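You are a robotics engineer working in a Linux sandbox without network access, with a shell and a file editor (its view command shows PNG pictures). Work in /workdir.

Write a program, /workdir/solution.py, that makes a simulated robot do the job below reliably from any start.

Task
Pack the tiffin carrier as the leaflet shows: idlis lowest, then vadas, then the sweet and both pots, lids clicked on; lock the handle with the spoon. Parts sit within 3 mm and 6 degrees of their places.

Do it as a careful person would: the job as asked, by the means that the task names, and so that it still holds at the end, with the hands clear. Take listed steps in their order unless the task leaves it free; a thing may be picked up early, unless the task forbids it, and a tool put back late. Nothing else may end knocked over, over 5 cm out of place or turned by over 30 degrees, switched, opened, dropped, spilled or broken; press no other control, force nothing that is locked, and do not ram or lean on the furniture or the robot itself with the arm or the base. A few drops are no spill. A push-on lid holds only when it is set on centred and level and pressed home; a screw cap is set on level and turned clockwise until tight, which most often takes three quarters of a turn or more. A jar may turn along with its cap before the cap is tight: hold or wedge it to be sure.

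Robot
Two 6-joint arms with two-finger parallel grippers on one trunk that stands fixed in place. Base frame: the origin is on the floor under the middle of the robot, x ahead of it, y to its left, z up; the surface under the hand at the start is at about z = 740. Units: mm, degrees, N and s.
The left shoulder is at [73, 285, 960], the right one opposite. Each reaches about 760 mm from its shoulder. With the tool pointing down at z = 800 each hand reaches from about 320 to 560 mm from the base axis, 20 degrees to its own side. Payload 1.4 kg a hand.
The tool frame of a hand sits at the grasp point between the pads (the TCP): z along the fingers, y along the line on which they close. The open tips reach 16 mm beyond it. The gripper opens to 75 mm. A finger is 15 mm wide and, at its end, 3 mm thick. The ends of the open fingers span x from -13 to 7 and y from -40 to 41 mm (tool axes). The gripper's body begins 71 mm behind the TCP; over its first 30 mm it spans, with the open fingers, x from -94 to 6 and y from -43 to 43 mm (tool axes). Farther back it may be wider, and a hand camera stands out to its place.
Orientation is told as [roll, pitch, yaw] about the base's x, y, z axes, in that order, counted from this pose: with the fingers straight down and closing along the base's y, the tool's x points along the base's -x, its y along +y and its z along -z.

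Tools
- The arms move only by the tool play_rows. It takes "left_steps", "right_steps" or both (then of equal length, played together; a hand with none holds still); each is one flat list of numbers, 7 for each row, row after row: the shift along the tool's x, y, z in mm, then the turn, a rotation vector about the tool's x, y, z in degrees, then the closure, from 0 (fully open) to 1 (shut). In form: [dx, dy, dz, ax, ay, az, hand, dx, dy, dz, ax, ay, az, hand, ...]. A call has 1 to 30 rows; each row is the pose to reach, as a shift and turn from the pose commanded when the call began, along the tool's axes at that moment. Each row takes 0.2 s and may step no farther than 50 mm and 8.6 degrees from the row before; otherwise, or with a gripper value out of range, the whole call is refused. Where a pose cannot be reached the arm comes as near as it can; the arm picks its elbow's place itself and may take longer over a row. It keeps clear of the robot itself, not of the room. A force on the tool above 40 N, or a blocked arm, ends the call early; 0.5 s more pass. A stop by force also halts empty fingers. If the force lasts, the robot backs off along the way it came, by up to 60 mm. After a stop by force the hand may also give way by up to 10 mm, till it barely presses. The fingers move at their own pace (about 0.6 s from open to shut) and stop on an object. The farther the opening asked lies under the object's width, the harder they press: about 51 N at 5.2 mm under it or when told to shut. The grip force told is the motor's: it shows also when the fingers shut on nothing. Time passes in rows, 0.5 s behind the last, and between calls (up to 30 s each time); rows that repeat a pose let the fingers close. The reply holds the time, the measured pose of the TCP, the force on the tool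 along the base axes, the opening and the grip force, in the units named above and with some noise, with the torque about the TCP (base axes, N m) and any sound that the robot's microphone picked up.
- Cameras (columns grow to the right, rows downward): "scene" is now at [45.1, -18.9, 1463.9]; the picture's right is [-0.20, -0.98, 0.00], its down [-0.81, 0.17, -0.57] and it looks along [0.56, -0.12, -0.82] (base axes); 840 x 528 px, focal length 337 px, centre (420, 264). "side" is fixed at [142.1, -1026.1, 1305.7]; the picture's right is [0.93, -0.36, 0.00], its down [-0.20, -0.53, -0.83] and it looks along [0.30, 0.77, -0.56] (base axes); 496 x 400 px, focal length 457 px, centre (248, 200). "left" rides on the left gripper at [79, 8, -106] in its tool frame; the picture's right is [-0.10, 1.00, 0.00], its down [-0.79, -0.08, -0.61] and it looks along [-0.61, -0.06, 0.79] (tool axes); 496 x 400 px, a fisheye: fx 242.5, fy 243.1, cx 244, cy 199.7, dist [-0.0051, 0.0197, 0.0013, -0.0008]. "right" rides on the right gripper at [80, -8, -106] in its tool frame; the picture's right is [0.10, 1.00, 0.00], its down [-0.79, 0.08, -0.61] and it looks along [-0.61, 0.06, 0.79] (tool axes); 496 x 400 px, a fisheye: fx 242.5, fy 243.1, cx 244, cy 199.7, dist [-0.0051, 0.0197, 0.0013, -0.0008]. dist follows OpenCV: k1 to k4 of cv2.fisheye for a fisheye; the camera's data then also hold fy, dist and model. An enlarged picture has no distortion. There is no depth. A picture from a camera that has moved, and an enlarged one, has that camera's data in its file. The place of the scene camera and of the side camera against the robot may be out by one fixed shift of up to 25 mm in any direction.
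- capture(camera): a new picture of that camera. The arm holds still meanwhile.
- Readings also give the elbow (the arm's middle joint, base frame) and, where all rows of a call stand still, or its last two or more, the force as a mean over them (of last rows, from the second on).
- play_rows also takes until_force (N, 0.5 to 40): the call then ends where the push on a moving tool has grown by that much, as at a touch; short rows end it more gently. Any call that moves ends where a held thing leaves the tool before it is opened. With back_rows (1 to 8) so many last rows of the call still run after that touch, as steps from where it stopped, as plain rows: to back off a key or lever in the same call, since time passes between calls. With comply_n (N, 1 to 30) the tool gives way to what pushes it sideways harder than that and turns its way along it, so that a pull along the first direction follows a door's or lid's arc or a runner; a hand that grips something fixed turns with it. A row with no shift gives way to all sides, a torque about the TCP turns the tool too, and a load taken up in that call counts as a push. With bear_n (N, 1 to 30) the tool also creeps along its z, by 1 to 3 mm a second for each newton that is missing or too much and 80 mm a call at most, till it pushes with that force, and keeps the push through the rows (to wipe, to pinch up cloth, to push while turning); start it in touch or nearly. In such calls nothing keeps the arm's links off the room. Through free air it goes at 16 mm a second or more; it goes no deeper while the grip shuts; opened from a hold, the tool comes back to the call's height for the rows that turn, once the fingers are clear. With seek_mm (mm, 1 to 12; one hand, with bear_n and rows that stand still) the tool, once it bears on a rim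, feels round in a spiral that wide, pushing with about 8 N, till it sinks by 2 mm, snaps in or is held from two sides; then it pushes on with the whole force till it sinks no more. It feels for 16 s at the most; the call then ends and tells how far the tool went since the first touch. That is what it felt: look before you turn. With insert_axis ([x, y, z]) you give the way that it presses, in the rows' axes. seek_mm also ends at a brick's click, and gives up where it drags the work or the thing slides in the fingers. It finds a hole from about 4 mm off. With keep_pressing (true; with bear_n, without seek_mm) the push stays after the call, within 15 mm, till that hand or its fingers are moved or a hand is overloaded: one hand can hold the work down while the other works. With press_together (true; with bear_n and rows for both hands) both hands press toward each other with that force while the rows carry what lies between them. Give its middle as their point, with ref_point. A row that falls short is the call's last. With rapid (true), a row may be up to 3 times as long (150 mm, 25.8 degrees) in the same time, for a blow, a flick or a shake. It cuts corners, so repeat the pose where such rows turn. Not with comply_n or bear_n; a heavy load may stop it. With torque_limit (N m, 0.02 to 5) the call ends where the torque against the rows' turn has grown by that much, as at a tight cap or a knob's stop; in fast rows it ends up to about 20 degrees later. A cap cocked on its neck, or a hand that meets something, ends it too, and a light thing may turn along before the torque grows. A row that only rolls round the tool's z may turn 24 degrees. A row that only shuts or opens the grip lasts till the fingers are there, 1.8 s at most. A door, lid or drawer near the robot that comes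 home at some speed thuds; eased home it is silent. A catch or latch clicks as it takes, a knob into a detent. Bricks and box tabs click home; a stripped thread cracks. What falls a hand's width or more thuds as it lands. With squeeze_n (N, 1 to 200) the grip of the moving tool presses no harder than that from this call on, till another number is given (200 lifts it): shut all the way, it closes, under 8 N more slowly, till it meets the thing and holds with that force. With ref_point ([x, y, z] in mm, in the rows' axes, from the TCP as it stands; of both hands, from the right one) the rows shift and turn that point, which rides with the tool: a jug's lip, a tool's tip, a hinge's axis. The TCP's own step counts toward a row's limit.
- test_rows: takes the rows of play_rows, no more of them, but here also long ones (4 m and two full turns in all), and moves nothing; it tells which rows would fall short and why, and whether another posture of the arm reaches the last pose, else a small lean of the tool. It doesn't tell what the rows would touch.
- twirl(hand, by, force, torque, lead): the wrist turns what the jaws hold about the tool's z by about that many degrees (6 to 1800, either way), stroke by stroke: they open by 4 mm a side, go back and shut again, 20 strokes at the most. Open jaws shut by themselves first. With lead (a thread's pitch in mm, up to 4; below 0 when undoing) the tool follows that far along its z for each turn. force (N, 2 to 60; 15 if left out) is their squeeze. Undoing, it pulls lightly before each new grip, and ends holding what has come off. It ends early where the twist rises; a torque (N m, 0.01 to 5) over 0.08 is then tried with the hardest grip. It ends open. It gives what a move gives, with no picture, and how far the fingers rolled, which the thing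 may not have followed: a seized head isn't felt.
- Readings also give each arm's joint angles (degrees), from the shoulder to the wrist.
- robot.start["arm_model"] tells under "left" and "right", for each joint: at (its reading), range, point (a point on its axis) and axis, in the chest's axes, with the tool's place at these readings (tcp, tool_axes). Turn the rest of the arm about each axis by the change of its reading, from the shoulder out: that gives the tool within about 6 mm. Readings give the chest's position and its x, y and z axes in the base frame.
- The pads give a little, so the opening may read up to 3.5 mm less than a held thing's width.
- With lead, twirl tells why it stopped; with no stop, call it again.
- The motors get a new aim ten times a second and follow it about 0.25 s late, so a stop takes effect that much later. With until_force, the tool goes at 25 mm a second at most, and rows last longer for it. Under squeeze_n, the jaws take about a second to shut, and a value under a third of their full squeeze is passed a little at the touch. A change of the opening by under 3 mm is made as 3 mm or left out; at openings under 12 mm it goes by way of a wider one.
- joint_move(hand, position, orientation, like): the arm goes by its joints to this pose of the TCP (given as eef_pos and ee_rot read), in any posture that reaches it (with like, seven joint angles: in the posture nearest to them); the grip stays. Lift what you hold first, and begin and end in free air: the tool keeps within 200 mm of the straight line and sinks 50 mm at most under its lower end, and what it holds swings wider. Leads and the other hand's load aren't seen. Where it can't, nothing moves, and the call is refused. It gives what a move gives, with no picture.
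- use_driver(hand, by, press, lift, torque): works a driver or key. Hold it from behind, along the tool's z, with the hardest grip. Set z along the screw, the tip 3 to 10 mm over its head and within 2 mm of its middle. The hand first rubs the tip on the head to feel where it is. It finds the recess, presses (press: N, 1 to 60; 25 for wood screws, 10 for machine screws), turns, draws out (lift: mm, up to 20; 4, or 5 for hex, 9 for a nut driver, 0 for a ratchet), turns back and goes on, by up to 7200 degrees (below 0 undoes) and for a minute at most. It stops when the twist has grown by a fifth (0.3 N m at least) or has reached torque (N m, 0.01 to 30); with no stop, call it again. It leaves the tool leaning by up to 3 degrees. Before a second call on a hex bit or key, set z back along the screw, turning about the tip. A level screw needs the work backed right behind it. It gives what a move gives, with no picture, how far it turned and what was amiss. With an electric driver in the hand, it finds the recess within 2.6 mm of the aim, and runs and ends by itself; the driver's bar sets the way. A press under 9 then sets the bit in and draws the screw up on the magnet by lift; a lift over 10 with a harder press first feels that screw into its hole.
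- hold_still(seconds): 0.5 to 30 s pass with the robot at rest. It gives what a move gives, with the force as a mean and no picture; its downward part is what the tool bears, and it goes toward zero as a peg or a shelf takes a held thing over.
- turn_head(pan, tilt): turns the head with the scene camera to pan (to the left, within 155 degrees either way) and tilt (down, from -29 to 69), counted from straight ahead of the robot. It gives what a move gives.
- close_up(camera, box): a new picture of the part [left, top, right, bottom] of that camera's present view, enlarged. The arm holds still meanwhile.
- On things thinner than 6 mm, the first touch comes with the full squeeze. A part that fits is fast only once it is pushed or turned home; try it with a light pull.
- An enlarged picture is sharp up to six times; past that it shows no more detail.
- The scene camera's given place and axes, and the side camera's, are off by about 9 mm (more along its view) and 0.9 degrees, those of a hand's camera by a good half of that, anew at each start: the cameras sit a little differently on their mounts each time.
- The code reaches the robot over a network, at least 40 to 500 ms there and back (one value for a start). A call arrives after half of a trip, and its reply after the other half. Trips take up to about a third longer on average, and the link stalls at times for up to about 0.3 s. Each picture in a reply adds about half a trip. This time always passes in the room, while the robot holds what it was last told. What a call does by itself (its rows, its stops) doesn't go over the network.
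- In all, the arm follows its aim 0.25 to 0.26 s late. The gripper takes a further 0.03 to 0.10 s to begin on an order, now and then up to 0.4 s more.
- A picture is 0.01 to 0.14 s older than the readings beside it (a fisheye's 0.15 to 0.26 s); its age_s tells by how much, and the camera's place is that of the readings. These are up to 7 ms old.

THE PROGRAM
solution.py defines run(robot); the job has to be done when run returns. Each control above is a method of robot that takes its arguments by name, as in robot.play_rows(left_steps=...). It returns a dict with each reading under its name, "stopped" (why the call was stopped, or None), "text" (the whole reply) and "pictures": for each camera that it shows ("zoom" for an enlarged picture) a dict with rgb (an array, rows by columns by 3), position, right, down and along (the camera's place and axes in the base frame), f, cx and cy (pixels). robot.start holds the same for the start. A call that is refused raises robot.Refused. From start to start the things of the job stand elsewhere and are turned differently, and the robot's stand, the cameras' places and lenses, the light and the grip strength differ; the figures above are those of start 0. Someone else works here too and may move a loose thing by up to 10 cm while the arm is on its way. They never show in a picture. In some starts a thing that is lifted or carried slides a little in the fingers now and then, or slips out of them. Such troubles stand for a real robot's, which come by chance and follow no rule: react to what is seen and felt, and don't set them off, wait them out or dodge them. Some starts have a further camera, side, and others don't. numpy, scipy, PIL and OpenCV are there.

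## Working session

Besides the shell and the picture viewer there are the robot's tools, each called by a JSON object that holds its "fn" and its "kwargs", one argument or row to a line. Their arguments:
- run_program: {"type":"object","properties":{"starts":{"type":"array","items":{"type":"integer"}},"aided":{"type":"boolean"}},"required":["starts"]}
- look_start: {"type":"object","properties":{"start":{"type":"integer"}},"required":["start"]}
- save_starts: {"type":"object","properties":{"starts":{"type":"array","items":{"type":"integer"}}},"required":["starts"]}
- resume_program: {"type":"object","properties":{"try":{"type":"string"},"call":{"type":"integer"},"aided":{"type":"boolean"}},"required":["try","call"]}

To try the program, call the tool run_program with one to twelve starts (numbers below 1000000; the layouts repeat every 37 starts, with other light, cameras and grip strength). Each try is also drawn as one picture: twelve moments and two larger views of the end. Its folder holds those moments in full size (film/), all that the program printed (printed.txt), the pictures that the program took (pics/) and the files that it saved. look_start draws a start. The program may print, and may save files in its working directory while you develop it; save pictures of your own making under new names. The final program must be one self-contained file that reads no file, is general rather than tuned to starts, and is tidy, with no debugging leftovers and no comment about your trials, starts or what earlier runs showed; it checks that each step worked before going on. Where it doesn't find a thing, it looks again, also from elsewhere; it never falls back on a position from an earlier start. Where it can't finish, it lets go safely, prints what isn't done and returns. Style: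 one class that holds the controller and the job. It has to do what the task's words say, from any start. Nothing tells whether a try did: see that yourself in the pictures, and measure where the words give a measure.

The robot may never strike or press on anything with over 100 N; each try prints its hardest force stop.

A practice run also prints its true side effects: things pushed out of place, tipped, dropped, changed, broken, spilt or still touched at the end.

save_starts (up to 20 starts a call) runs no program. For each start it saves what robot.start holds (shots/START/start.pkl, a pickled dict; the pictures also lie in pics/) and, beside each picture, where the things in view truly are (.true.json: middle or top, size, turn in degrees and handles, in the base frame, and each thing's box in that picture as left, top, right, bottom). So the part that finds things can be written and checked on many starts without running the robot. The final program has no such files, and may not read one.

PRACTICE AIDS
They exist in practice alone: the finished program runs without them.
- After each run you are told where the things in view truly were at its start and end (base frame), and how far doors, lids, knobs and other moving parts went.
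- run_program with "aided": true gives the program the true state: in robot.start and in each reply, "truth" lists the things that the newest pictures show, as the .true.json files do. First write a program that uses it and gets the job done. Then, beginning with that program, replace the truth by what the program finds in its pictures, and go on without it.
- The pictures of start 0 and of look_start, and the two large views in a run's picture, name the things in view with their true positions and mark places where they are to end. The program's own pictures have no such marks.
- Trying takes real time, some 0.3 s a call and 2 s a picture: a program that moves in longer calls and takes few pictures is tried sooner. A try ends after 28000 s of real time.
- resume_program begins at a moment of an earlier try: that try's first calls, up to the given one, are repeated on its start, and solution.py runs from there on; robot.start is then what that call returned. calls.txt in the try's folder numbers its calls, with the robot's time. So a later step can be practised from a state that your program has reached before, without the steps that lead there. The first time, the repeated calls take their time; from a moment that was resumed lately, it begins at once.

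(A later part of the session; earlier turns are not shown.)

```bash
cd /workdir; sed -n 268,312p src/j_job.py; echo -------; cat src/g_control.py
```

```text
        for _ in range(4):
            self.glide(hand, command, step=1.5)
            short = (end[:3, 3] - arm.position) * [1, 1, 0.5]
            if np.linalg.norm(short[:2]) < 0.5 or short @ way < -0.2:
                break
            command = shifted(command, 0.8 * np.clip(short, -2, 2))
        went = (arm.position - first[:3, 3]) * [1, 1, 0]
        self.note("pushed", went - stroke, self.reply["left_wrist_force"])
        self.play(hand, [raised(shifted(end, -back * way), height) for back, height in (
            (2, 0), (4, 1), (5, 4), (5, 9), (5, 16), (5, 26), (5, 38), (5, 50))])
        self.world.rename(cake, pose(inverse(cake.pose)[:3, :3] @ went))
        self.world.loosen(cake, np.array([1, 1, 0, 0, 0, 0]) * (1.5 + 0.05 * np.linalg.norm(went)))
        self.nudged()
        expected = cake.local[:3, 3].copy()
        self.check_tin(hand, cake)
        self.note("push error", cake.local[:3, 3] - expected, self.push_error)
        self.push_error = np.clip(self.push_error + 0.7 * (cake.local[:3, 3] - expected), -3, 3) * [1, 1, 0]
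        return True

    def push_in(self, kind, spot, start):
        """Beside the front spots the fingers have no room round a cake: it is set down at start and pushed on."""
        cake, tin = self.choose(kind), self.tins[-1]
        off = lambda spot: np.linalg.norm((cake.local[:3, 3] - spot)[:2])
        before = spot + [-1.6 * np.sign(spot[0]), 7, 0]
        self.check_tin("left" if cake.parent is tin else self.set_in(cake, tin, start, ["left"]), cake)
        for attempt in range(7):
            self.note(kind, "off", cake.local[:3, 3] - spot)
            if off(spot) < 1.3 + 0.15 * attempt:
                return
            if not self.push(cake, before if off(spot) > 12 else spot):
                if off(spot) < 2.6:
                    return
                self.check_tin(self.set_in(cake, tin, start, ["left"]), cake)
        if off(spot) > 2.8:
            raise Trouble(f"the {kind} is not at its place")

    def put_in(self, kind, spot, hands=HANDS):
        """Sets a piece at its spot of the topmost tin, and anew as long as it lies off that."""
        piece, tin, allowance = self.choose(kind), self.tins[-1], np.zeros(3)
        for attempt in range(5):
            placed = attempt or piece.parent is not tin
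            self.check_tin(self.set_in(piece, tin, spot - allowance, hands) if placed else hands[0], piece)
            off = (piece.local[:3, 3] - spot) * [1, 1, 0]
            self.note(kind, "off", off)
            if np.linalg.norm(off) < 1.7 + 0.25 * attempt:
-------


# ---------------------------------------------------------------- the robot and its job

class Trouble(Exception):
    """A step did not work."""


def raised(T, height):
    return shifted(T, height * UP)


def strayed(A, B):
    """How far two poses are apart, in millimetres or degrees."""
    way = to_vector(inverse(A) @ B)
    return max(np.linalg.norm(way[:3]), np.linalg.norm(way[3:]))


def turns_of(shape):
    """The turns after which a shape looks the same."""
    return [pose(yaw=yaw) for yaw in np.arange(0, 360, shape.period or 10)]


class TiffinPacker:
    PARKED = {"left": [70, 255, 50, 0, 16, 0], "right": [-85, 255, 50, 0, 16, 0]}
    HEAD_POSES = ((-15, 55), (-38, 58), (8, 58))
    FREE, ROOMY, TRIES = 1e3, 19.0, 5

    def __init__(self, robot):
        self.robot, self.world, self.things, self.buried = robot, Estimate(), [], set()
        self.arms, self.cameras, self.lenses, self.mounts, self.command = {}, {}, {}, {}, {}
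        self.held = dict.fromkeys(HANDS)
        self.closure = dict.fromkeys(HANDS, 0.0)
        self.lead, self.bare_lead, self.grips = dict.fromkeys(HANDS, np.zeros(6)), {}, {}
        self.fields = DistanceField(FINGER, 1.5), DistanceField(PALM + CAMERA_ARM, 3.0)
        self.reply, self.view, self.tins = robot.start, None, []
        self.frame = self.frame_place = self.current = self.fallen = self.confirmed = None
        self.push_error = np.zeros(3)
        for hand in HANDS:
            shoulder = self.world.add(Body(pose(SHOULDER[hand])), [10, 5, 5, 0.5, 0.8, 0.2])
            self.arms[hand] = self.world.add(Arm(shoulder), np.r_[Arm.OFFSET, Arm.PLAY])
            self.lenses[hand], self.command[hand] = robot.start["pictures"][hand], self.reading(hand)
            self.mounts[hand] = inverse(self.reading(hand)) @ camera_pose(self.lenses[hand])
            self.cameras[hand] = self.world.add(Body(self.mounts[hand], self.arms[hand]), [6, 6, 6, 0.45, 0.45, 0.45])
        self.cameras["scene"] = self.world.add(Body(np.eye(4)), np.ones(6))
        self.take_in(robot.start)

    # ------------------------------------------------------------ moving

    def reading(self, hand):
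        R = Rotation.from_euler("xyz", self.reply[hand + "_ee_rot"], degrees=True).as_matrix()
        return pose(self.reply[hand + "_eef_pos"], R @ TOOL_DOWN)

    def take_in(self, reply):
        self.reply = reply
        for hand, arm in self.arms.items():
            self.world.move_arm(arm, joints_for(shifted(self.reading(hand), -SHOULDER[hand])))
            arm.gap = reply[hand + "_finger_gap"]

    def joints(self, hand, T):
        """What the joints read when the tool truly is at T."""
        arm = self.arms[hand]
        return joints_for(inverse(arm.parent.pose) @ T) - arm.offsets

    def play(self, hand, path, shake=False, **options):
        """Moves the tool through true poses, a row for each; returns whether it ran to the end.

        A dying shake at the end frees the joints from their friction. What the tool is then still
        short by is sag, and the command leads by that from there on.
        """
        lead, aims = self.lead[hand], [self.command[hand]]
        joints = [self.joints(hand, pose(T[:3, 3] + lead[:3], from_vector(lead)[:3, :3] @ T[:3, :3])) for T in path]
        for q in joints + (list(joints[-1] + SHAKE) if shake else []):
            aim, last = shifted(arm_chain(np.clip(q, JOINT_LOW - 3, JOINT_HIGH + 3))[0], SHOULDER[hand]), aims[-1]
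            count = steps_between(last, aim, 45, 8)
            aims += [blend(last, aim, (i + 1) / count) for i in range(count)]
        if not self.send(hand, aims[1:], options):
            return False
        if shake:
            T, arm = path[-1], self.arms[hand]
            short = np.r_[T[:3, 3] - arm.position, to_vector(T @ inverse(arm.pose))[3:]]
            self.lead[hand] = np.clip(lead + 0.6 * np.clip(short, -3, 3), -LEAD_LIMIT, LEAD_LIMIT)
        return True

    def send(self, hand, aims, options, alarms=0):
        """Plays commanded poses, as many in one call as it takes."""
        while aims:
            count = 30 if steps_between(self.command[hand], aims[:30][-1], self.FREE, 60) == 1 else 20
            rows = [np.r_[to_vector(inverse(self.command[hand]) @ aim), self.closure[hand]] for aim in aims[:count]]
            self.take_in(self.robot.play_rows(**{hand + "_steps": np.ravel(rows).tolist()}, **options))
            stopped = self.reply["stopped"]
            if not stopped:
                self.command[hand] = aims[len(rows) - 1]
            elif "row's line" in stopped:
                line = [blend(A, B, share) for A, B in pairwise([self.command[hand]] + aims[:count])
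                        for share in np.linspace(0, 1, 12)]
                self.command[hand] = min(line, key=lambda T: np.linalg.norm(T[:3, 3] - self.reply[hand + "_eef_pos"]))
            else:
                self.command[hand] = self.reading(hand)
            self.check_hold(hand)
            if stopped:
                if "left the tool" not in stopped or alarms > 2:
                    return False
                nearest = np.argmin([strayed(self.command[hand], aim) for aim in aims[:count]])
                return self.send(hand, aims[nearest:], options, alarms + 1)
            aims = aims[count:]
        return True

    def check_hold(self, hand):
        thing = self.held[hand]
        if thing is not None and (self.arms[hand].gap < thing.shape.least_gap or self.reply[hand + "_finger_force"] < 0.6):
            self.let_go(hand)
            self.fallen = hand, thing
            raise Trouble(f"the {thing.kind} slipped out of the fingers")

    def glide(self, hand, T, step=12.0, **options):
        """Moves in a straight line, by so many millimetres a row."""
        start = self.arms[hand].pose
        count = steps_between(start, T, step, 4)
        return self.play(hand, [blend(start, T, (i + 1) / count) for i in range(count)], **options)

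    def miss(self, hand, T):
        """How far the tool is from a pose, in millimetres and degrees; height counts less."""
        arm = self.arms[hand]
        return np.linalg.norm(np.r_[(T[:3, 3] - arm.position) * [1, 1, 0.6], to_vector(inverse(arm.pose) @ T)[3:]])

    def reach(self, hand, T, within=1.0, step=8.0, tries=3):
        """Goes straight to a pose and comes to rest there; returns how far off it is in the end."""
        lead = self.lead[hand]
        for _ in range(tries):
            if self.miss(hand, T) < within:
                break
            self.glide(hand, T, step, shake=True)
        if self.miss(hand, T) > max(within, 4):
            self.lead[hand] = lead
        return self.miss(hand, T)

    def feel(self, hand, T, step=5.0):
        """Goes straight to a pose, giving up at a firm touch; returns whether it got there."""
        for _ in range(3):
            miss = self.miss(hand, T)
            if miss < 4 or self.glide(hand, T, step, until_force=7):
                break
            if self.miss(hand, T) > miss - 2.5:
                return False
        return self.reach(hand, T, 2.5, tries=4) < 4.5

    def set_gap(self, hand, gap, **options):
        """Works the fingers while the arm's command stays as it is."""
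        self.closure[hand] = float(np.clip(1 - gap / FULL_GAP, 0, 1))
        self.send(hand, [self.command[hand]] * 2, options)

    def let_go(self, hand):
        thing, self.held[hand] = self.held[hand], None
        if thing is not None:
            self.world.attach(thing, None)
            self.lead[hand] = self.bare_lead[hand]

    # ------------------------------------------------------------ keeping clear

    def links(self, hand, q):
        """Balls that cover the forearm and the wrist: their middles and radii."""
        arm = self.arms[hand]
        _, (_, _, elbow, pitch, wrist, _), axes = arm_chain(q + arm.offsets)
        middles = np.vstack([np.linspace(elbow, pitch, 7), wrist, wrist + 65 * axes[4]])
        return moved(arm.parent.pose, middles), np.array([50] * 7 + [42, 45])

    def things_skin(self, without=(), near=None):
        """Points on the things that stand about."""
        points = np.vstack([np.zeros((0, 3))] + [
            moved(thing.pose, thing.shape.skin) for thing in self.things if thing not in without
            and thing not in self.held.values() and (thing not in self.buried or thing.kind == "tin")])
        return points if near is None else points[np.linalg.norm((points - near)[:, :2], axis=1) < 330]

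    def obstacles(self, hand):
        """Points on all that the hand must not touch, the other arm and its load included."""
        other = HANDS[hand == "left"]
        middles, radii = self.links(other, self.arms[other].read)
        load = self.held[other]
        return np.vstack([self.things_skin(), (middles[:, None] + radii[:, None, None] * BALL).reshape(-1, 3),
                          moved(self.arms[other].pose, GRIPPER_SKIN)] + ([moved(load.pose, load.shape.skin)] if load else []))

    def clearance(self, hand, T, gap, points, own=None, floor=-np.inf, slack=None):
        """The least room round the arm in mm, with nearness to a joint's stop and to the trunk counted in.

        own are points that only the fingers may touch. Stops early once the room is under floor.
        With slack, stops and trunk count only where they are reached, give or take that.
        """
        q = self.joints(hand, T)
        corners = moved(T, gripper_corners(gap))
        heights = corners[:, 2] - TABLE
        leeway = min(3 * (joint_margin(q) - 1), np.hypot(*(corners - SHOULDER[hand])[:, :2].T).min() - 100)
        room = min(leeway if slack is None else 10 * (leeway + slack), 30 * heights[:48].min(), heights[48:].min() - 2)
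        if room <= max(floor, 0):
            return room
        local = moved(inverse(T), points)
        room = min(room, self.fields[0].nearest(np.c_[local[:, 0], np.abs(local[:, 1]) - gap / 2, local[:, 2]]))
        if room <= floor:
            return room
        if own is not None:
            points, local = np.vstack([points, own]), np.vstack([local, moved(inverse(T), own)])
        middles, radii = self.links(hand, q)
        tall = points[points[:, 2] > (middles[:, 2] - radii).min() - 30][::2]
        return min(room, self.fields[1].nearest(local) - 1,
                   (cdist(middles, tall).min(1, initial=self.FREE) - radii).min())

    def room_along(self, hand, poses, gap, points, own=None, floor=-np.inf):
        room = np.inf
        for T in poses:
            room = min(room, self.clearance(hand, T, gap, points, own, floor))
            if room <= floor:
                break
        return room

    def room_for(self, hand):
        """A function that tells the room round a hand and its load at a pose."""
        arm, load, points = self.arms[hand], self.held[hand], self.obstacles(hand)
        tree, slack = cKDTree(points), 4 + max(0, -3 * (joint_margin(arm.read) - 1))

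        def room(T):
            free = self.clearance(hand, T, arm.gap, points, slack=slack)
            if load is None or free < 0:
                return free
            skin = moved(T @ load.local, load.shape.skin[::1 + len(load.shape.skin) // 200])
            return min(free, tree.query(skin, distance_upper_bound=40)[0].min() - 1, skin[:, 2].min() - TABLE)
        return room

    def way_out(self, hand, T, room):
        """The best straight way from a pose to one with room round it, as poses 10 mm apart."""
        level, first, options = np.array([1, 1, 0]), room(T), []
        backward = unit(T[:3, 0] * level), unit((SHOULDER[hand] - T[:3, 3]) * level)
        for way in [UP] + [unit(UP + share * back) for share in (0.35, 0.9, 2.5) for back in backward]:
            path, rooms = [T], [first]
            while len(path) < 22 and min(first, 0) - 1 < rooms[-1] < self.ROOMY:
                path.append(shifted(T, 10 * len(path) * way))
                rooms.append(room(path[-1]))
            count = np.argmax(rooms) + 1
            least = min(rooms[1:count] or [first])
            options.append((min(least, first, 12) + 0.4 * min(max(rooms), self.ROOMY) - 0.03 * count, path[:count]))
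            if rooms[-1] >= self.ROOMY and least > min(first, 12) - 1:
                break
        return max(options, key=lambda option: option[0])[1]

    def route(self, hand, ends, is_clear):
        """A short clear way between two poses, as poses about 20 mm or 5 degrees apart; None if there is none.

        It leads over poses above the ends, and over more and more that are drawn round the straight way.
        """
        shoulder, random = self.arms[hand].parent.position, np.random.default_rng(0)
        nodes = start, end = [to_polar(shifted(T, -shoulder)) for T in ends]
        place = lambda v: shifted(from_polar(v), shoulder)

        def leg(i, j):
            a, b = nodes[i], nodes[j]
            count = max(steps_between(from_polar(a), from_polar(b), 20, 5), int(np.abs(b - a)[[0, 3]].max() / 5))
            return [place(v) for v in np.linspace(a, b, count + 1)[1:]]

        @cache
        def is_open(i, j):
            poses = leg(i, j)
            return all(is_clear(T) for T in poses[1::3] + poses[::3] + poses[2::3])

        blocked = []
        for spread in (0, 0.5, 1, 1.5):
            trials = np.array([np.r_[v[:2], v[2] + rise, v[3:]] for v in (start, end) for rise in (40, 80, 130, 190)])
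            if spread:
                trials = start + np.outer(random.uniform(-0.4, 1.4, 90).clip(0, 1), end - start)
                trials += spread * random.normal(size=trials.shape) * [12, 70, 40, 15, 10, 8]
                trials[:, 2] += random.uniform(0, 1, len(trials)) * np.maximum(70 - trials[:, 2], 0)
            nodes = nodes + [v for v in trials if is_clear(place(v))]
            lengths = cdist(*[np.array(nodes) * [6, 1, 1, 3, 3, 3]] * 2) ** (1 + spread / 3) + 30
            for _ in range(120):
                lengths[tuple(np.array(blocked, int).reshape(-1, 2).T)] = np.inf
                total, onward = dijkstra(np.maximum(lengths, lengths.T), indices=1, return_predecessors=True)
                if np.isinf(total[0]):
                    break
                legs = [(0, onward[0])]
                while legs[-1][1] != 1:
                    legs.append((legs[-1][1], onward[legs[-1][1]]))
                shut = next((pair for pair in legs if not is_open(*pair)), None)
                if shut is None:
                    return [T for pair in legs for T in leg(*pair)]
                blocked.append(shut)
        return None

    def travel(self, hand, goal, enter=True):
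        """Goes to a pose by a way that keeps the hand and its load clear of everything.

        Tight places are left and entered slowly and in a straight line; without enter it stops before that.
        """
        arm, load, room = self.arms[hand], self.held[hand], self.room_for(hand)
        out, into = self.way_out(hand, arm.pose, room), self.way_out(hand, goal, room)[::-1]

        def lowest(T):
            return min(T[2, 3] - 15, np.inf if load is None else (T @ load.local)[2, 3]) - TABLE

        def is_clear(share, T):
            away = np.linalg.norm(ends[:, :3] - T[:3, 3], axis=1)
            return (lowest(T) > share * min(62, (ends[:, 4] - 3 + 0.4 * away).min())
                    and room(T) > share * min(22, (0.7 * ends[:, 3] + 0.1 * away).min()))

        ends = np.array([np.r_[T[:3, 3], room(T), lowest(T)] for T in (out[-1], into[0])])
        for share in (1, 0.6, 0.3):
            middle = self.route(hand, (out[-1], into[0]), partial(is_clear, share))
            if middle is not None:
                break
        else:
            raise Trouble(f"no clear way for the {hand} arm")
        path = out[1:] + [blend(out[-1], middle[0], 0.4)] + middle[:-1] + [blend(([out[-1]] + middle)[-2], into[0], 0.6)]
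        if not self.play(hand, path + into[:1] + (into if enter else into[:1])):
            raise Trouble(f"the {hand} arm was stopped on its way: {self.reply['stopped']}")

    def park(self, hand):
        parked = shifted(from_polar(self.PARKED[hand]), SHOULDER[hand])
        if self.miss(hand, parked) > 45:
            self.travel(hand, parked)

    def make_way(self, hand):
        """Takes the other arm out of this one's room."""
        self.park(HANDS[hand == "left"])
```

```bash
cd /workdir; W=220 dev/lg 026_start0 4 9 | grep -v " press \[" | cut -c1-200 | grep -E "push|off|step|Trouble|reach" | head -80
```

```text
#164 idli off [13.34 28.58 -0.01]
#164 push [-13.41 20.59 -0.00] 5.73 0.00 [42.00 12.00] 8.00
#180 pushed [0.25 0.20 0.00] [0.6, -1.9, -0.1]
#184 push error [0.86 2.10 -0.04] [0.00 0.00 0.00]
#184 idli off [2.16 9.22 0.02]
#184 push [-7.06 6.31 -0.00] 8.00 0.00 [47.00 17.00] 0.00
#200 pushed [-0.05 0.25 0.00] [0.5, -1.0, -0.4]
#204 push error [-2.29 1.30 -0.04] [0.60 1.47 -0.00]
#204 idli off [-2.48 1.14 -0.05]
#204 push [-2.19 -1.63 0.00] -8.93 305.00 [47.00 17.00] -16.00
#219 pushed [0.39 -1.12 0.00] [1.0, -2.3, -0.2]
#223 push error [-1.95 0.04 -0.02] [-1.00 2.38 -0.00]
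#223 idli off [-2.16 0.73 -0.19]
#223 push [-1.67 -1.56 0.00] -12.69 305.00 [47.00 12.00] -16.00
#240 pushed [1.48 -0.97 0.00] [1.4, -1.6, -0.3]
#244 push error [-0.81 -1.23 0.01] [-2.36 2.41 -0.00]
#244 idli off [-1.82 0.19 -0.26]
#276 idli off [-10.38 32.60 0.09]
#276 push [-26.72 4.33 -0.00] 3.16 0.00 [42.00 -17.00] 0.00
#293 pushed [0.66 -0.17 0.00] [0.7, -0.9, 0.1]
#297 push error [2.66 -1.18 0.05] [-2.93 1.54 0.00]
#297 idli off [0.90 6.48 0.30]
#297 push [-5.26 3.89 -0.00] 8.00 0.00 [47.00 -17.00] 8.00
#311 pushed [0.08 0.15 -0.00] [-0.5, 0.2, 0.9]
#315 push error [0.72 1.15 0.02] [-1.07 0.72 0.00]
#315 idli off [0.55 1.15 -0.00]
#345 idli off [0.83 2.22 -0.00]
#373 idli off [0.04 0.29 -0.00]
#405 tin off [0.48 0.62 -0.93 -0.07 0.28 0.47]
#440 vada off [14.26 25.71 -0.03]
#440 push [-10.38 20.06 -0.00] 4.58 0.00 [47.00 12.00] 8.00
#456 pushed [-0.57 -1.37 0.00] [0.7, -1.3, 0.3]
#460 push error [1.83 2.22 -0.00] [-0.57 1.52 0.00]
#460 vada off [4.91 9.37 0.01]
#460 push [-5.87 8.81 -0.00] 7.95 0.00 [36.00 12.00] 8.00
#473 pushed [0.04 0.09 0.00] [0.3, -1.1, 0.0]
#477 push error [0.13 -2.76 0.00] [0.71 3.00 -0.00]
#477 vada off [0.03 -2.77 0.07]
#477 push [2.45 -1.29 -0.00] -20.00
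TROUBLE the vada is out of reach @push_in/set_in/fetch/move_aside/pull_nearer
#506 vada off [0.00 -2.77 0.09]
#506 push [2.44 -1.31 -0.00] -20.00
TROUBLE the vada is out of reach @push_in/set_in/fetch/move_aside/pull_nearer
#535 vada off [-0.01 -2.77 0.09]
#535 push [2.43 -1.32 -0.00] -20.00
TROUBLE the vada is out of reach @push_in/set_in/fetch/move_aside/pull_nearer
```

```bash
cd /workdir; grep -n -A8 "^def aimed\|^def grip" src/*.py | head -40; sed -n 252,268p src/j_job.py; cat src/h_look.py
```

```text
src/a_geometry.py:143:def aimed(yaw, tilt, side=0.0):
src/a_geometry.py-144-    """Tool axes: the fingers tilted from straight down toward the heading yaw, and sideways."""
src/a_geometry.py-145-    return turn(2, yaw) @ turn(1, -tilt) @ turn(0, side) @ TOOL_DOWN
src/a_geometry.py-146-
src/a_geometry.py-147-
src/a_geometry.py-148-def to_polar(T):
src/a_geometry.py-149-    """A tool pose as azimuth, radius, height, yaw against the azimuth, tilt and side tilt."""
src/a_geometry.py-150-    R, azimuth = T[:3, :3] @ TOOL_DOWN, heading(T[:3, 3])
src/a_geometry.py-151-    return np.array([azimuth, np.hypot(*T[:2, 3]), T[2, 3], wrap(heading(R[:, 0]) - azimuth),
--
src/b_shapes.py:97:def gripper_planes(gap):
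src/b_shapes.py-98-    finger = moved_planes(pose((0, gap / 2, 0)), FINGER_PLANES)
src/b_shapes.py-99-    return np.concatenate([finger, finger * np.r_[MIRROR, 1], PALM_PLANES])
src/b_shapes.py-100-
src/b_shapes.py-101-
src/b_shapes.py:102:def gripper_corners(gap):
src/b_shapes.py-103-    finger = np.vstack(FINGER_SECTIONS) + [0, gap / 2, 0]
src/b_shapes.py-104-    return np.vstack([finger, finger * MIRROR] + PALM + CAMERA_ARM)
src/b_shapes.py-105-
src/b_shapes.py-106-
src/b_shapes.py-107-def finger_outline(gap):
src/b_shapes.py-108-    """The edges of the fingers that their own camera sees sharply."""
src/b_shapes.py-109-    tip, knee, root = [5.25, 2.79, 14.04], [5.31, 7.64, -13.2], [5.19, 22.3, -48.17]
src/b_shapes.py-110-    pad, corner, back = [4.47, 0.25, 14.84], [-8.26, -0.28, 11.44], [-42.4, 1.54, -26.94]
--
src/c_parts.py:38:def grip(point, pad, yaw, tilt, side=0.0):
src/c_parts.py-39-    """The tool's pose that brings the pads' point (x, z) to a point of a part."""
src/c_parts.py-40-    R = aimed(yaw, tilt, side)
src/c_parts.py-41-    return pose(point - R @ [pad[0], 0, pad[1]], R)
src/c_parts.py-42-
src/c_parts.py-43-
src/c_parts.py-44-def pinched(height, pad, play, side=0):
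src/c_parts.py-45-    """How a round thing is held: at a height, by a point of the pads give or take, and how far askew at most."""
src/c_parts.py-46-    return SimpleNamespace(play=play, side=side,
        if plan is None:
            return False
        way, _, R, lift = plan
        touch = lambda: shifted(self.fork(cake, way, R, lift)[0], -tin.pose[:3, :3] @ self.push_error)
        start = lambda height: raised(shifted(touch(), -3.5 * way), height)
        watch = self.watcher([hand], [tin, cake], tin.local[:3, 3] + 40 * UP, 85)
        self.set_gap(hand, FORK_GAP, squeeze_n=200)
        self.approach(hand, partial(start, 50), watch)
        for height in (50, 18):
            if not self.feel(hand, start(height)):
                raise Trouble(f"something is in the way of the fingers beside the {cake.kind}")
            watch()
        self.reach(hand, start(18), 1.5)
        self.reach(hand, start(0), 0.8, step=3)
        first, stroke = touch(), aim() if abs(wrap(heading(aim()) - heading(way))) < 10 else way * (aim() @ way)
        end = command = shifted(first, stroke - 0.3 * way)
        for _ in range(4):

    # ------------------------------------------------------------ looking

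    def picture(self, camera, centre=None, half=0.0):
        """A whole picture, or one enlarged to half millimetres round a point."""
        if centre is None:
            lens = self.robot.capture(camera=camera)["pictures"][camera]
        else:
            whole, point = self.lenses[camera], moved(inverse(self.cameras[camera].pose), centre)
            size = np.array(whole["rgb"].shape[1::-1], float)
            reach = np.clip(half * whole["f"] / np.linalg.norm(point), size[1] / 12, 0.36 * size[1])
            reach = reach * np.array([size[0] / size[1] if camera == "scene" else 1, 1])
            middle = np.clip(project(whole, point)[0], reach + 1, size - reach - 1)
            lens = self.robot.close_up(camera=camera, box=np.r_[middle - reach, middle + reach].tolist())["pictures"]["zoom"]
        if camera in HANDS:
            read = camera_pose(lens) @ inverse(self.mounts[camera])
            self.world.move_arm(self.arms[camera], joints_for(shifted(read, -SHOULDER[camera])))
        return smoothed(lens)

    def screens(self, camera):
        """The solids that can hide things, in a camera's axes."""
        into = inverse(self.cameras[camera].pose)
        planes = [moved_planes(into @ arm.pose, gripper_planes(arm.gap)) for arm in self.arms.values()]
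        planes += [moved_planes(into @ thing.pose, thing.shape.planes) for thing in self.things
                   if thing not in self.buried and np.linalg.norm(thing.position - self.cameras[camera].position) < (
                       2000 if camera == "scene" else 520)]
        return np.concatenate(planes)

    def measure(self, camera, lens, body, shape, screens, least=0.42):
        """Matches one shape in a picture and takes in the result, if it is convincing.

        Where a thing fits poorly, tries whether it has been nudged or has slid in the fingers.
        """
        eye = self.cameras[camera]

        def attempt():
            fit = match(lens, shape, inverse(eye.pose) @ body.pose, self.world.spread(body, eye), screens)
            return fit if fit and fit.line.share > 0.22 and fit.score > least and fit.surprise < 36 else None

        best = attempt()
        if body.kind and (best is None or best.score < 0.62 or best.surprise > 14):
            known = self.world.covariance.copy()
            slide = 2.5 if body.parent in self.tins else 6
            self.world.loosen(self.frame if body in self.tins else body,
                              [5, 5, 4, 4, 4, 5] if body in self.held.values() else [slide, slide, 0.2, 0.1, 0.1, 5])
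            wider = attempt()
            if wider and wider.score > (max(best.score + 0.08 * (best.surprise < 14), 0.5) if best else 0.55):
                best = wider
            else:
                self.world.covariance = known
        if best:
            self.world.update(body, eye, best.change, best.information)
        return best

    def look(self, camera, things, centre=None, half=0.0):
        """Takes a picture and measures these things in it, in turn; returns those that were found."""
        lens, screens = self.picture(camera, centre, half), self.screens(camera)
        return [thing for thing in things if self.measure(camera, lens, thing, thing.shape, screens)]

    def look_at(self, camera, thing, least=0.42):
        """Looks closely at one thing; returns whether it is there."""
        middle = moved(thing.pose, 0.5 * thing.shape.height * UP)
        doubt = np.sqrt(np.trace(self.world.spread(thing, self.cameras[camera])[:3, :3]))
        half = np.hypot(thing.shape.radius, 0.5 * thing.shape.height) + 22 + 2 * doubt
        lens, screens = self.picture(camera, middle, half), self.screens(camera)
        if not self.measure(camera, lens, thing, thing.shape, screens, least):
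            return False
        if thing.shape.spun and thing.parent is None:
            yaw, gain = best_turn(lens, thing.shape, inverse(self.cameras[camera].pose) @ thing.pose)
            if abs(yaw) > 5 and gain > 0.06:
                self.world.rename(thing, pose(yaw=yaw))
                self.world.loosen(thing, [2, 2, 0, 0, 0, 3])
                self.measure(camera, lens, thing, thing.shape, screens)
        return True

    def loose(self, *kinds):
        """The things of these kinds that are not yet packed."""
        return [thing for thing in self.things if thing.kind in kinds and thing.parent is None]

    def rest_on(self, thing, support, height, within=0.3):
        """Takes in that a thing stands level at this height on the table (None) or on another thing."""
        local = thing.pose if support is None else inverse(support.pose) @ thing.pose
        self.world.constrain(thing, support, pose(np.r_[local[:2, 3], height], yaw=heading(local[:, 0])),
                             [self.FREE, self.FREE, within, within / 2, within / 2, self.FREE])

    def turn_head(self, pan, tilt):
        self.take_in(self.robot.turn_head(pan=pan, tilt=tilt))
        self.lenses["scene"] = self.picture("scene")
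        self.world.put(self.cameras["scene"], camera_pose(self.lenses["scene"]), [14, 14, 14, 0.8, 0.8, 0.8])

    def sightings(self, kinds):
        """Finds things of these kinds on the table, each place once, the surest first: kind, pose, picture."""
        eye = self.cameras["scene"].pose
        self.view = PlanView(self.picture("scene"), eye)
        zooms, trials = [], []
        for kind in kinds:
            shape = SHAPES[kind]
            spare = 5 - shape.count if kind in ("tin", "lid", "frame") else 3 * (kind in ("handle", "spoon"))
            for score, T in self.view.candidates(shape.mark, shape.count + spare):
                if not shape.grips:
                    trials.append((2 + score, kind, T, None))
                    continue
                T = raised(T, {"spoon": 11, "idli": 4, "vada": 4}.get(kind, 0))
                middle = moved(T, shape.mark.height * UP)
                zoom = next((lens for at, lens in zooms if np.linalg.norm(project(lens, moved(inverse(eye), middle))
                                                                        - at) < 120), None)
                if zoom is None:
                    zoom = self.picture("scene", middle, 200)
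                    zooms.append((project(zoom, moved(inverse(eye), middle)), zoom))
                fit, T = recognise(zoom, eye, shape, T)
                if fit > 0.4 and not (self.tins and np.linalg.norm((T[:3, 3] - self.frame.position)[:2]) < 75):
                    trials.append((fit + 0.3 * score, kind, T, zoom))
        found = []
        for _, kind, T, zoom in sorted(trials, key=lambda trial: -trial[0]):
            room = SHAPES[kind].count - sum(thing.kind == kind and thing.parent is not None for thing in self.things)
            sight = unit(T[:3, 3] + SHAPES[kind].mark.height * UP - eye[:3, 3])
            if sum(kind == other[0] for other in found) < room and all(
                    np.linalg.norm(sight - other[3]) > 0.025 or not (zoom and other[2]) for other in found):
                found.append((kind, T, zoom, sight))
        return [each[:3] for each in found]

    def survey(self, kinds):
        """Brings the list of things up to date with the head camera; returns the things it saw."""
        for hand in HANDS:
            self.park(hand)
        eye, seen = self.cameras["scene"], []
        sightings = self.sightings(kinds)
        apart = lambda thing, T: np.linalg.norm((thing.position - T[:3, 3])[:2])
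        for kind, T, zoom in sorted(sightings, key=lambda s: min((apart(t, s[1]) for t in self.loose(s[0])), default=0)):
            known = [thing for thing in self.loose(kind) if thing not in seen]
            thing = min(known, key=lambda thing: apart(thing, T), default=None)
            if thing is None:
                thing = self.world.add(Body(T, kind=kind), np.ones(6))
                self.things.append(thing)
            seen.append(thing)
            if known and zoom is None:
                continue
            self.world.put(thing, inverse(eye.pose) @ T, [8, 8, 8, 2, 2, 3], eye)
            self.world.attach(thing, None)
            self.stand(thing)
            if zoom is not None:
                self.measure("scene", zoom, thing, thing.shape, ())
        return seen

    def stand(self, thing):
        """Takes in at what height a loose thing stands: on the table, on the tray or on the spoon's rest."""
        height = 0.0
        for below in self.loose("tray", "rest"):
            local = moved(inverse(below.pose), thing.position)
            if below is not thing and (np.abs(local[:2]) < below.shape.footprint[:, :2].max(0)).all():
                height = {"tray": 4.0, "rest": 11.0}[below.kind]
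        if thing.kind == "spoon" and not self.loose("rest"):
            height = 11.0
        self.rest_on(thing, None, TABLE + height, 0.6 if height else 0.25)

    def find_all(self):
        """Finds every thing of the job, from other places of the head if need be."""
        kinds = sorted((kind for kind, shape in SHAPES.items() if shape.count), key=lambda kind: bool(SHAPES[kind].grips))
        for pan, tilt in self.HEAD_POSES:
            self.turn_head(pan, tilt)
            self.survey(kinds)
            missing = [kind for kind in kinds if len(self.loose(kind)) < SHAPES[kind].count]
            if not missing:
                self.frame = self.loose("frame")[0]
                rest = self.world.add(Body(self.loose("spoon")[0].pose @ pose((17, 0, -11)), kind="rest"), np.zeros(6))
                self.things.append(rest)
                return
        raise Trouble("did not find: " + ", ".join(missing))

    def find_again(self, thing):
        alike = ("tin", "lid") if self.tins else ("tin", "lid", "frame")
        kinds = alike if thing.kind in alike else (thing.kind,)
        for attempt, (pan, tilt) in enumerate(self.HEAD_POSES):
            if attempt:
                self.turn_head(pan, tilt)
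            if thing in self.survey(kinds):
                return
        raise Trouble(f"lost the {thing.kind}")

    def find_stack(self):
        """Finds the frame with its tins again, should it have been moved."""
        for hand in HANDS:
            self.park(hand)
        top = ([self.tins[-1]] + [thing for thing in self.things if thing.kind == "lid" and thing.parent])[-1]
        for doubt in (0, 35):
            self.world.loosen(self.frame, [doubt, doubt, 0, 0, 0, 0])
            if self.look_at("scene", top) and self.look_at("scene", self.frame):
                return
        raise Trouble("lost the carrier")

    def viewpoint(self, hand, centre, ways, distances, avoid=np.zeros((0, 3))):
        """The tool pose with most room from which the camera sees a point along one of these ways."""
        points, mount, options = np.vstack([self.obstacles(hand), avoid]), self.cameras[hand].local, []
        azimuth = heading(centre - SHOULDER[hand])
        for way, distance, off_axis, yaw in product(ways, distances, (6, 18), range(-90, 91, 15)):
            sight, across = turn(1, -off_axis) @ UP, along(azimuth + yaw + 90)
            R = Rotation.align_vectors([unit(way), across], [sight, (0, 1, 0)], [np.inf, 1])[0].as_matrix()
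            T = pose(centre - distance * unit(way) - R @ mount[:3, 3], R)
            options.append((0.03 * abs(yaw) + 0.02 * distance + 0.01 * self.miss(hand, T), T))
        best, best_value = None, -np.inf
        for cost, T in sorted(options, key=lambda option: option[0]):
            room = min(self.clearance(hand, T, self.arms[hand].gap, points), 25) if 25 - cost > best_value else 0
            if room > 8 and room - cost > best_value:
                best, best_value = T, room - cost
        if best is None:
            raise Trouble(f"no place for the {hand} camera to look from")
        return best

    def calibrate(self, hand):
        """Learns how the camera sits on the hand and how far the joints are off their readings."""
        arm, inward = self.arms[hand], -20 if hand == "left" else 10
        self.make_way(hand)
        for i, (swing, yaw, tilt, side) in enumerate(((0, 0, 12, 0), (0, 55, 24, 0), (0, -55, 24, 0), (10, 0, 30, 20))):
            polar = [inward + swing, 340 + 2 * tilt, 35, yaw, tilt, side]
            self.travel(hand, shifted(from_polar(polar), SHOULDER[hand]))
            if i < 3:
                self.set_gap(hand, (18, 45, 72)[i])
                lens = self.picture(hand, moved(arm.pose, [-8, 0, -5]), 30 + 0.8 * arm.gap)
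                self.measure(hand, lens, arm, finger_outline(arm.gap), (), least=0.5)
            near = [thing for thing in self.things if thing.shape.grips
                    and np.linalg.norm(thing.position - self.cameras[hand].position) < 520]
            rank = {"tin": 0, "lid": 0, "cap": 1, "laddoo": 1, "frame": 1, "handle": 2}
            self.look(hand, sorted(near, key=lambda thing: rank.get(thing.kind, 3)))
```

```bash
cd /workdir; cat src/i_carry.py; cat dev/see.py; ls runs/026_start0/pics | sed -n '150,175p'
```

```text
    # ------------------------------------------------------------ choosing grips and places

    def hover(self, thing, grip):
        """How far above a grip the fingertips are well clear of the thing."""
        return min(thing.shape.height, 60 + grip[2, 3]) - moved(grip, [0, 0, 15])[2] + 24

    def opening(self, thing):
        """How wide the fingers go round a thing; in a tin there is little room."""
        return thing.shape.width + 7 if thing.parent is not None and thing.shape.pinch else thing.shape.opening

    def best_of(self, hand, thing, grip, poses, points, rises, gap):
        """Of these poses of a thing, the one in which a grip has most room: that room and the pose."""
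        best = (-5.0, None)
        for T in sorted(poses, key=lambda T: abs(wrap(heading(-(T @ grip)[:, 0]) - heading(T[:3, 3] - SHOULDER[hand])))):
            own = moved(T, thing.shape.skin[::3]) if thing.shape.height > 45 else None
            room = self.room_along(hand, [raised(T @ grip, rises[0])], gap, points, own, best[0])
            if room > best[0]:
                room = min(room, self.room_along(hand, [raised(T @ grip, rise) for rise in rises[1:]], gap, points,
                                                 None, best[0]))
            if room > best[0]:
                best = (room, T)
            if room > 14:
                break
        return best

    def ways_to_take(self, thing, ways, at=None):
        """Rates hands and grips for a thing as it lies, or as it would lie at another pose."""
        at = thing.pose if at is None else at
        points, rated = self.things_skin([thing], at[:3, 3]), []
        for way in ways:
            rise = self.hover(thing, way.grip)
            room, T = self.best_of(way.hand, thing, way.grip, [at @ S for S in turns_of(thing.shape)],
                                   points, (0, rise, rise / 2), self.opening(thing))
            if T is not None:
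                rated.append(SimpleNamespace(**{**vars(way), "take_room": room, "symmetry": inverse(at) @ T}))
        return rated

    def ways_to_put(self, thing, ways, place, rise):
        """Rates hands and grips for setting a thing down at a place, coming from this high above; the best first."""
        points, rated = self.things_skin([thing], place[:3, 3]), []
        for way in ways:
            room, T = self.best_of(way.hand, thing, way.grip, [place @ S for S in turns_of(thing.shape)],
                                   points, (0, rise, rise / 3, 2 * rise / 3), thing.shape.width + 6)
            if T is not None:
                rated.append(SimpleNamespace(**{**vars(way), "put_room": room, "place": T}))
        return sorted(rated, key=lambda way: -way.put_room)

    def tuned(self, thing, way, rise):
        """Searches round a way of setting down a round thing for the turn, lean and pad point with most room."""
        pinch, place, points = thing.shape.pinch, way.place, self.things_skin([thing], way.place[:3, 3])
        here = np.r_[0, to_polar(way.grip)[4:], 0]
        low, high = [-40, -10, -pinch.side, -pinch.play], [40, 50, pinch.side, pinch.play]
        for scale in (1, 1, 1, 0.5, 0.5):
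            for trial in np.unique(np.clip(here + scale * np.array(list(product(
                    (-5, 0, 5), (-4, 0, 4), (-2, 0, 2), (-2, 0, 2)))), low, high), axis=0):
                T, grip = place @ pose(yaw=trial[0]), pinch.grip(*trial[1:])
                room = self.room_along(way.hand, [raised(T @ grip, rise * share) for share in (0, 1, 0.33, 0.67)],
                                       thing.shape.width + 6, points, floor=way.put_room + 0.1)
                if room > way.put_room + 0.1:
                    here, way = trial, SimpleNamespace(hand=way.hand, grip=grip, place=T, put_room=room)
        return way

    @staticmethod
    def merit(way):
        """Room counts most; then an upright hand, whose camera sees more."""
        return (min(way.take_room, 8) + min(way.put_room, 12) + 0.1 * min(way.take_room, way.put_room, 20)
                - 0.03 * abs(lean(way.grip) - 160))

    @staticmethod
    def all_ways(grips, hands=HANDS):
        return [SimpleNamespace(hand=hand, grip=grip) for hand in hands for grip in grips]

    def keep_free(self):
        """Circles on the table that must stay free round the frame: its own, and that of the leaning hand."""
        spot = self.frame_place
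        return [] if spot is None else [(spot[:3, 3], 66.0), (moved(spot, [0, -135, 0]), 35.0)]

    def spots(self, thing):
        """Free places on the table for a thing, those with most room round them and nearest to it first."""
        shape, space = thing.shape, self.view.space([other for other in self.things if other is not thing])
        spine = np.outer(np.linspace(-1, 1, 7), [shape.footprint[:, 0].max() - shape.breadth, 0, 0])
        zones, options = [] if thing is self.frame else self.keep_free(), []
        for x, y in product(range(240, 660, 20), range(-600, 440, 20)):
            for yaw in range(0, shape.period or 1, 30) if space([x, y])[0] > shape.breadth + 14 else ():
                T = pose((x, y, TABLE), yaw=yaw)
                room = min([space(moved(T, spine)).min()] + [
                    np.linalg.norm((moved(T, spine) - centre)[:, :2], axis=1).min() - radius
                    for centre, radius in zones]) - shape.breadth
                if room > 14:
                    options.append((min(room, 45) - 0.08 * np.linalg.norm(T[:3, 3] - thing.position), T))
        return [T for _, T in sorted(options, key=lambda option: -option[0])]

    def way_to_table(self, thing, ways, wanted=()):
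        """One of these ways, with a free spot to put the thing from which one of the wanted ways can take it.

        Where the fingers reach below the thing, it is let go that much above the table.
        """
        drop = np.clip(0.6 - max(moved(way.grip, gripper_corners(thing.shape.width))[:, 2].min() for way in ways), 0, 15)
        for spot in self.spots(thing):
            if wanted and not any(way.take_room > 8 for way in self.ways_to_take(thing, wanted[:4], spot)):
                continue
            way = max(self.ways_to_put(thing, ways, raised(spot, drop), 40), key=self.merit, default=None)
            if way is not None and way.put_room > 8:
                return way
        raise Trouble(f"no free spot for the {thing.kind}")

    def move_aside(self, thing, wanted=()):
        """Moves a thing to a free spot, from which one of the wanted ways can take it."""
        ways = sorted(self.ways_to_take(thing, self.all_ways(thing.shape.grips)), key=lambda way: -way.take_room)
        if not ways or ways[0].take_room < 3:
            self.pull_nearer(thing)
            return
        ways = [way for way in ways if way.take_room >= min(10, 0.7 * ways[0].take_room)]
        way = self.way_to_table(thing, ways[::1 + len(ways) // 10], wanted)
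        if self.take(thing, way):
            self.put_on_table(way.hand, way.place)

    def fetch(self, thing, place, rise, hands=HANDS, grips=None):
        """Takes a thing up in a grip that suits its place, by way of the table if need be.

        Returns the hand, and the turn against its place with which the thing is to be set down.
        """
        tried = []
        for _ in range(7):
            spot = place()
            ways = self.ways_to_put(thing, self.all_ways(grips or thing.shape.grips, hands), spot, rise)
            if ways and thing.shape.pinch and ways[0].put_room < 9:
                firsts = ways[:2] + [way for way in ways[2:] if way.hand != ways[0].hand][:2] + ways[2:8:3]
                ways = sorted(ways + [self.tuned(thing, way, rise) for way in firsts], key=lambda way: -way.put_room)
            if not ways or ways[0].put_room < 1:
                raise Trouble(f"no grip suits the {thing.kind}'s place")
            ways = [way for way in ways if way.put_room >= min(9, 0.75 * ways[0].put_room)]
            tool = lambda way: thing.pose @ way.symmetry @ way.grip
            way = max(self.ways_to_take(thing, ways), default=None,
                      key=lambda way: self.merit(way) - 3 * sum(strayed(tool(way), T) < 8 for T in tried))
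            if way is None or way.take_room < (3 if thing.parent is None else 1):
                self.move_aside(thing, ways)
                continue
            tried.append(tool(way))
            if self.take(thing, way):
                return way.hand, inverse(spot) @ way.place
        raise Trouble(f"could not take up the {thing.kind}")

    # ------------------------------------------------------------ taking and putting

    def shut_on(self, hand, thing):
        """Shuts the fingers on a thing; returns whether they hold it."""
        arm, shape = self.arms[hand], thing.shape
        if shape.squeeze > SOFT:
            self.set_gap(hand, 0, squeeze_n=shape.squeeze)
            return shape.least_gap < arm.gap < shape.width + 5
        # A squeeze limit is passed at the touch; an opening just under the food's width is not.
        for under in np.arange(1.2, 8, 0.8):
            self.set_gap(hand, shape.width - under, squeeze_n=200)
            if self.reply[hand + "_finger_force"] > 1.6:
                return arm.gap < shape.width + 2
            self.set_gap(hand, shape.width + 3.5)
        return False

    def grasp(self, thing, way):
        """Grips a thing; returns False, knowing anew where it lies, if that did not work."""
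        hand, arm = way.hand, self.arms[way.hand]
        self.make_way(hand)
        self.world.rename(thing, way.symmetry)
        planned, rise = thing.pose @ way.grip, self.hover(thing, way.grip)
        goal = lambda height: raised(thing.pose @ way.grip, height)
        self.set_gap(hand, self.opening(thing))
        self.travel(hand, goal(rise))
        if not self.look_at(hand, thing, 0.3 if thing is self.confirmed else 0.42) and thing.parent is None:
            self.find_again(thing)
            self.confirmed = thing
            return False
        if strayed(goal(0), planned) > 14:
            return False
        self.reach(hand, goal(rise), within=6)
        if self.reach(hand, goal(20), within=2.5) < 6:
            self.look_at(hand, thing)
        if self.reach(hand, goal(20), within=4) > 6 or self.reach(hand, goal(0), 1.2 if thing.shape.pinch else 1.8, step=5) > 4.5:
            raise Trouble(f"something is in the way of the fingers at the {thing.kind}")
        if not self.shut_on(hand, thing):
            self.set_gap(hand, self.opening(thing))
            self.glide(hand, raised(arm.pose, rise))
            self.world.loosen(thing, [6, 6, 0.2, 0.1, 0.1, 6])
            return False
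        self.world.attach(thing, arm)
        self.held[hand], self.grips[hand], self.bare_lead[hand] = thing, way.grip, self.lead[hand]
        self.world.loosen(thing, [1.2, 1.2, 0.6, 1.5, 1.5, 1.5])
        self.world.constrain(arm, thing, way.grip, [self.FREE, 0.5] + [self.FREE] * 4)
        return True

    def take(self, thing, way):
        if not self.grasp(thing, way):
            return False
        self.lift_clear(way.hand)
        self.look_at_load(way.hand)
        return True

    def lift_clear(self, hand):
        """Draws the hand straight up; a load between the uprights until it is above what it was set on."""
        arm, load, height = self.arms[hand], self.held[hand], 30.0
        if load not in (None, self.frame) and np.linalg.norm((load.position - self.frame.position)[:2]) < 60:
            top = TABLE + UPRIGHT_TOP if load.shape.radius > 50 else self.tins[-1].position[2] + TIN_HEIGHT
            height = max(top + 15 - load.position[2], 5)
        self.glide(hand, raised(arm.pose, height), step=6)

    def look_at_load(self, hand):
        """Measures how a thing sits in the fingers, unless the camera has a tin's rim edge-on."""
        thing = self.held[hand]
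        if thing.kind != "tin" or lean(thing.local) > 143:
            self.world.loosen(thing, [0.5] * 6)
            self.look_at(hand, thing)

    def tool_for(self, hand, place):
        """Where the tool has to be for its load to be at a place."""
        return place @ inverse(self.held[hand].local)

    def release(self, hand, rise, extra=6.0):
        """Opens the fingers a little and draws the hand straight up."""
        arm, width = self.arms[hand], self.held[hand].shape.width
        self.let_go(hand)
        self.set_gap(hand, max(arm.gap, width) + extra)
        start = arm.pose
        self.play(hand, [raised(start, height) for height in np.r_[2:13:3, 18:rise:8, rise]])

    def put_on_table(self, hand, place):
        thing = self.held[hand]
        self.travel(hand, raised(self.tool_for(hand, place), 35))
        self.look_at_load(hand)
        self.reach(hand, raised(self.tool_for(hand, place), 7), within=2)
        self.glide(hand, raised(self.tool_for(hand, place), -2.5), step=2)
        self.release(hand, self.hover(thing, inverse(thing.local)), 14)
        self.world.loosen(thing, [2, 2, 3, 3, 3, 2])
        self.stand(thing)
        if not self.look_at(hand, thing):
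            self.find_again(thing)

    def pull_nearer(self, thing):
        """Drags a tin by the inside of its rim, or the lid by its top, toward the nearer shoulder."""
        if thing.kind not in ("tin", "lid") or thing.parent is not None:
            raise Trouble(f"the {thing.kind} is out of reach")
        hand = min(HANDS, key=lambda hand: np.linalg.norm(thing.position - SHOULDER[hand]))
        radius, height, pad, press = (54, TIN_HEIGHT, (6.5, 0), 0) if thing.kind == "tin" else (40, 7.5, (6.5, 15), 6)
        outward, points = heading(thing.position - SHOULDER[hand]), self.things_skin([thing], thing.position)
        space = self.view.space([other for other in self.things if other is not thing])
        touch = lambda way, tilt: grip(thing.position + radius * way + height * UP, pad, outward, tilt)
        options = []
        for off, length, tilt in product(range(-45, 46, 15), (30, 50, 70, 90), (40, 44, 48, 52, 56)):
            way = -along(outward + off)
            if space(thing.position + np.outer(np.linspace(10, length, 8), way)).min() > thing.shape.breadth + 5:
                stroke = [raised(touch(way, tilt), 35)] + [shifted(touch(way, tilt), far * way) for far in (0, length / 2, length)]
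                room = self.room_along(hand, stroke, 0, points)
                if room > 2:
                    options.append((length * np.cos(off * DEG) + 3 * min(room, 12) - 0.2 * abs(off), way, length, tilt))
        if not options:
            raise Trouble(f"the {thing.kind} is out of reach")
        _, way, length, tilt = max(options, key=lambda option: option[0])
        self.make_way(hand)
        self.set_gap(hand, 0, squeeze_n=10)
        planned = touch(way, tilt)
        self.travel(hand, raised(planned, 35))
        if not self.look_at(hand, thing):
            self.find_again(thing)
        elif strayed(touch(way, tilt), planned) < 14:
            self.reach(hand, raised(touch(way, tilt), 20), within=3)
            start = raised(touch(way, tilt), -press)
            self.reach(hand, start, within=press + 2, step=4, tries=3)
            self.glide(hand, shifted(start, length * way), step=5)
            self.glide(hand, raised(shifted(start, (length - 3) * way), 45))
            self.world.rename(thing, pose(inverse(thing.pose)[:3, :3] @ (length * way)))
            self.world.loosen(thing, [8, 8, 0, 0, 0, 3])
            if not self.look_at(hand, thing):
                self.find_again(thing)
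import sys,glob,os
from PIL import Image,ImageDraw
d=glob.glob(f'/workdir/runs/{sys.argv[1]}*')[0]; ns=[]
have=sorted(int(os.path.basename(f)[:-4]) for f in glob.glob(d+'/dbg/*.jpg'))
cols=4; sc=1.
for a in sys.argv[2:]:
    if a[0]=='c': cols=int(a[1:])
    elif a[0]=='s': sc=float(a[1:])
    elif '-' in a: lo,hi=map(int,a.split('-')); ns+=[n for n in have if lo<=n<=hi]
    else: ns.append(int(a))
ims=[Image.open(f'{d}/dbg/{n}.jpg') for n in ns]
ims=[i.resize((int(i.width*sc),int(i.height*sc)),Image.LANCZOS) for i in ims]
w=max(i.width for i in ims);h=max(i.height for i in ims);cols=min(cols,len(ims))
M=Image.new('RGB',(w*cols,h*((len(ims)+cols-1)//cols)))
for k,(n,i) in enumerate(zip(ns,ims)):
    ImageDraw.Draw(i).text((3,3),str(n),fill=(255,255,0)); M.paste(i,((k%cols)*w,(k//cols)*h))
M.save('/tmp/m.png'); print(ns)
230_zoom.png
241_zoom.json
241_zoom.png
246_zoom.json
246_zoom.png
249_zoom.json
249_zoom.png
252_zoom.json
252_zoom.png
262_zoom.json
262_zoom.png
266_zoom.json
266_zoom.png
270_zoom.json
270_zoom.png
273_zoom.json
273_zoom.png
285_zoom.json
285_zoom.png
289_zoom.json
289_zoom.png
291_zoom.json
291_zoom.png
296_zoom.json
296_zoom.png
298_zoom.json
```

```bash
cd /workdir; W=220 dev/lg 026_start0 8 9 | sed -n '25,75p' | cut -c1-210; python dev/see.py 026_start0 440-477 s0.8 c4
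```

```text
#535 vada off [-0.01 -2.77 0.09]
#535 push [2.43 -1.32 -0.00] -20.00
TROUBLE the vada is out of reach @push_in/set_in/fetch/move_aside/pull_nearer
[440, 443, 446, 449, 460, 465, 468, 477]
```

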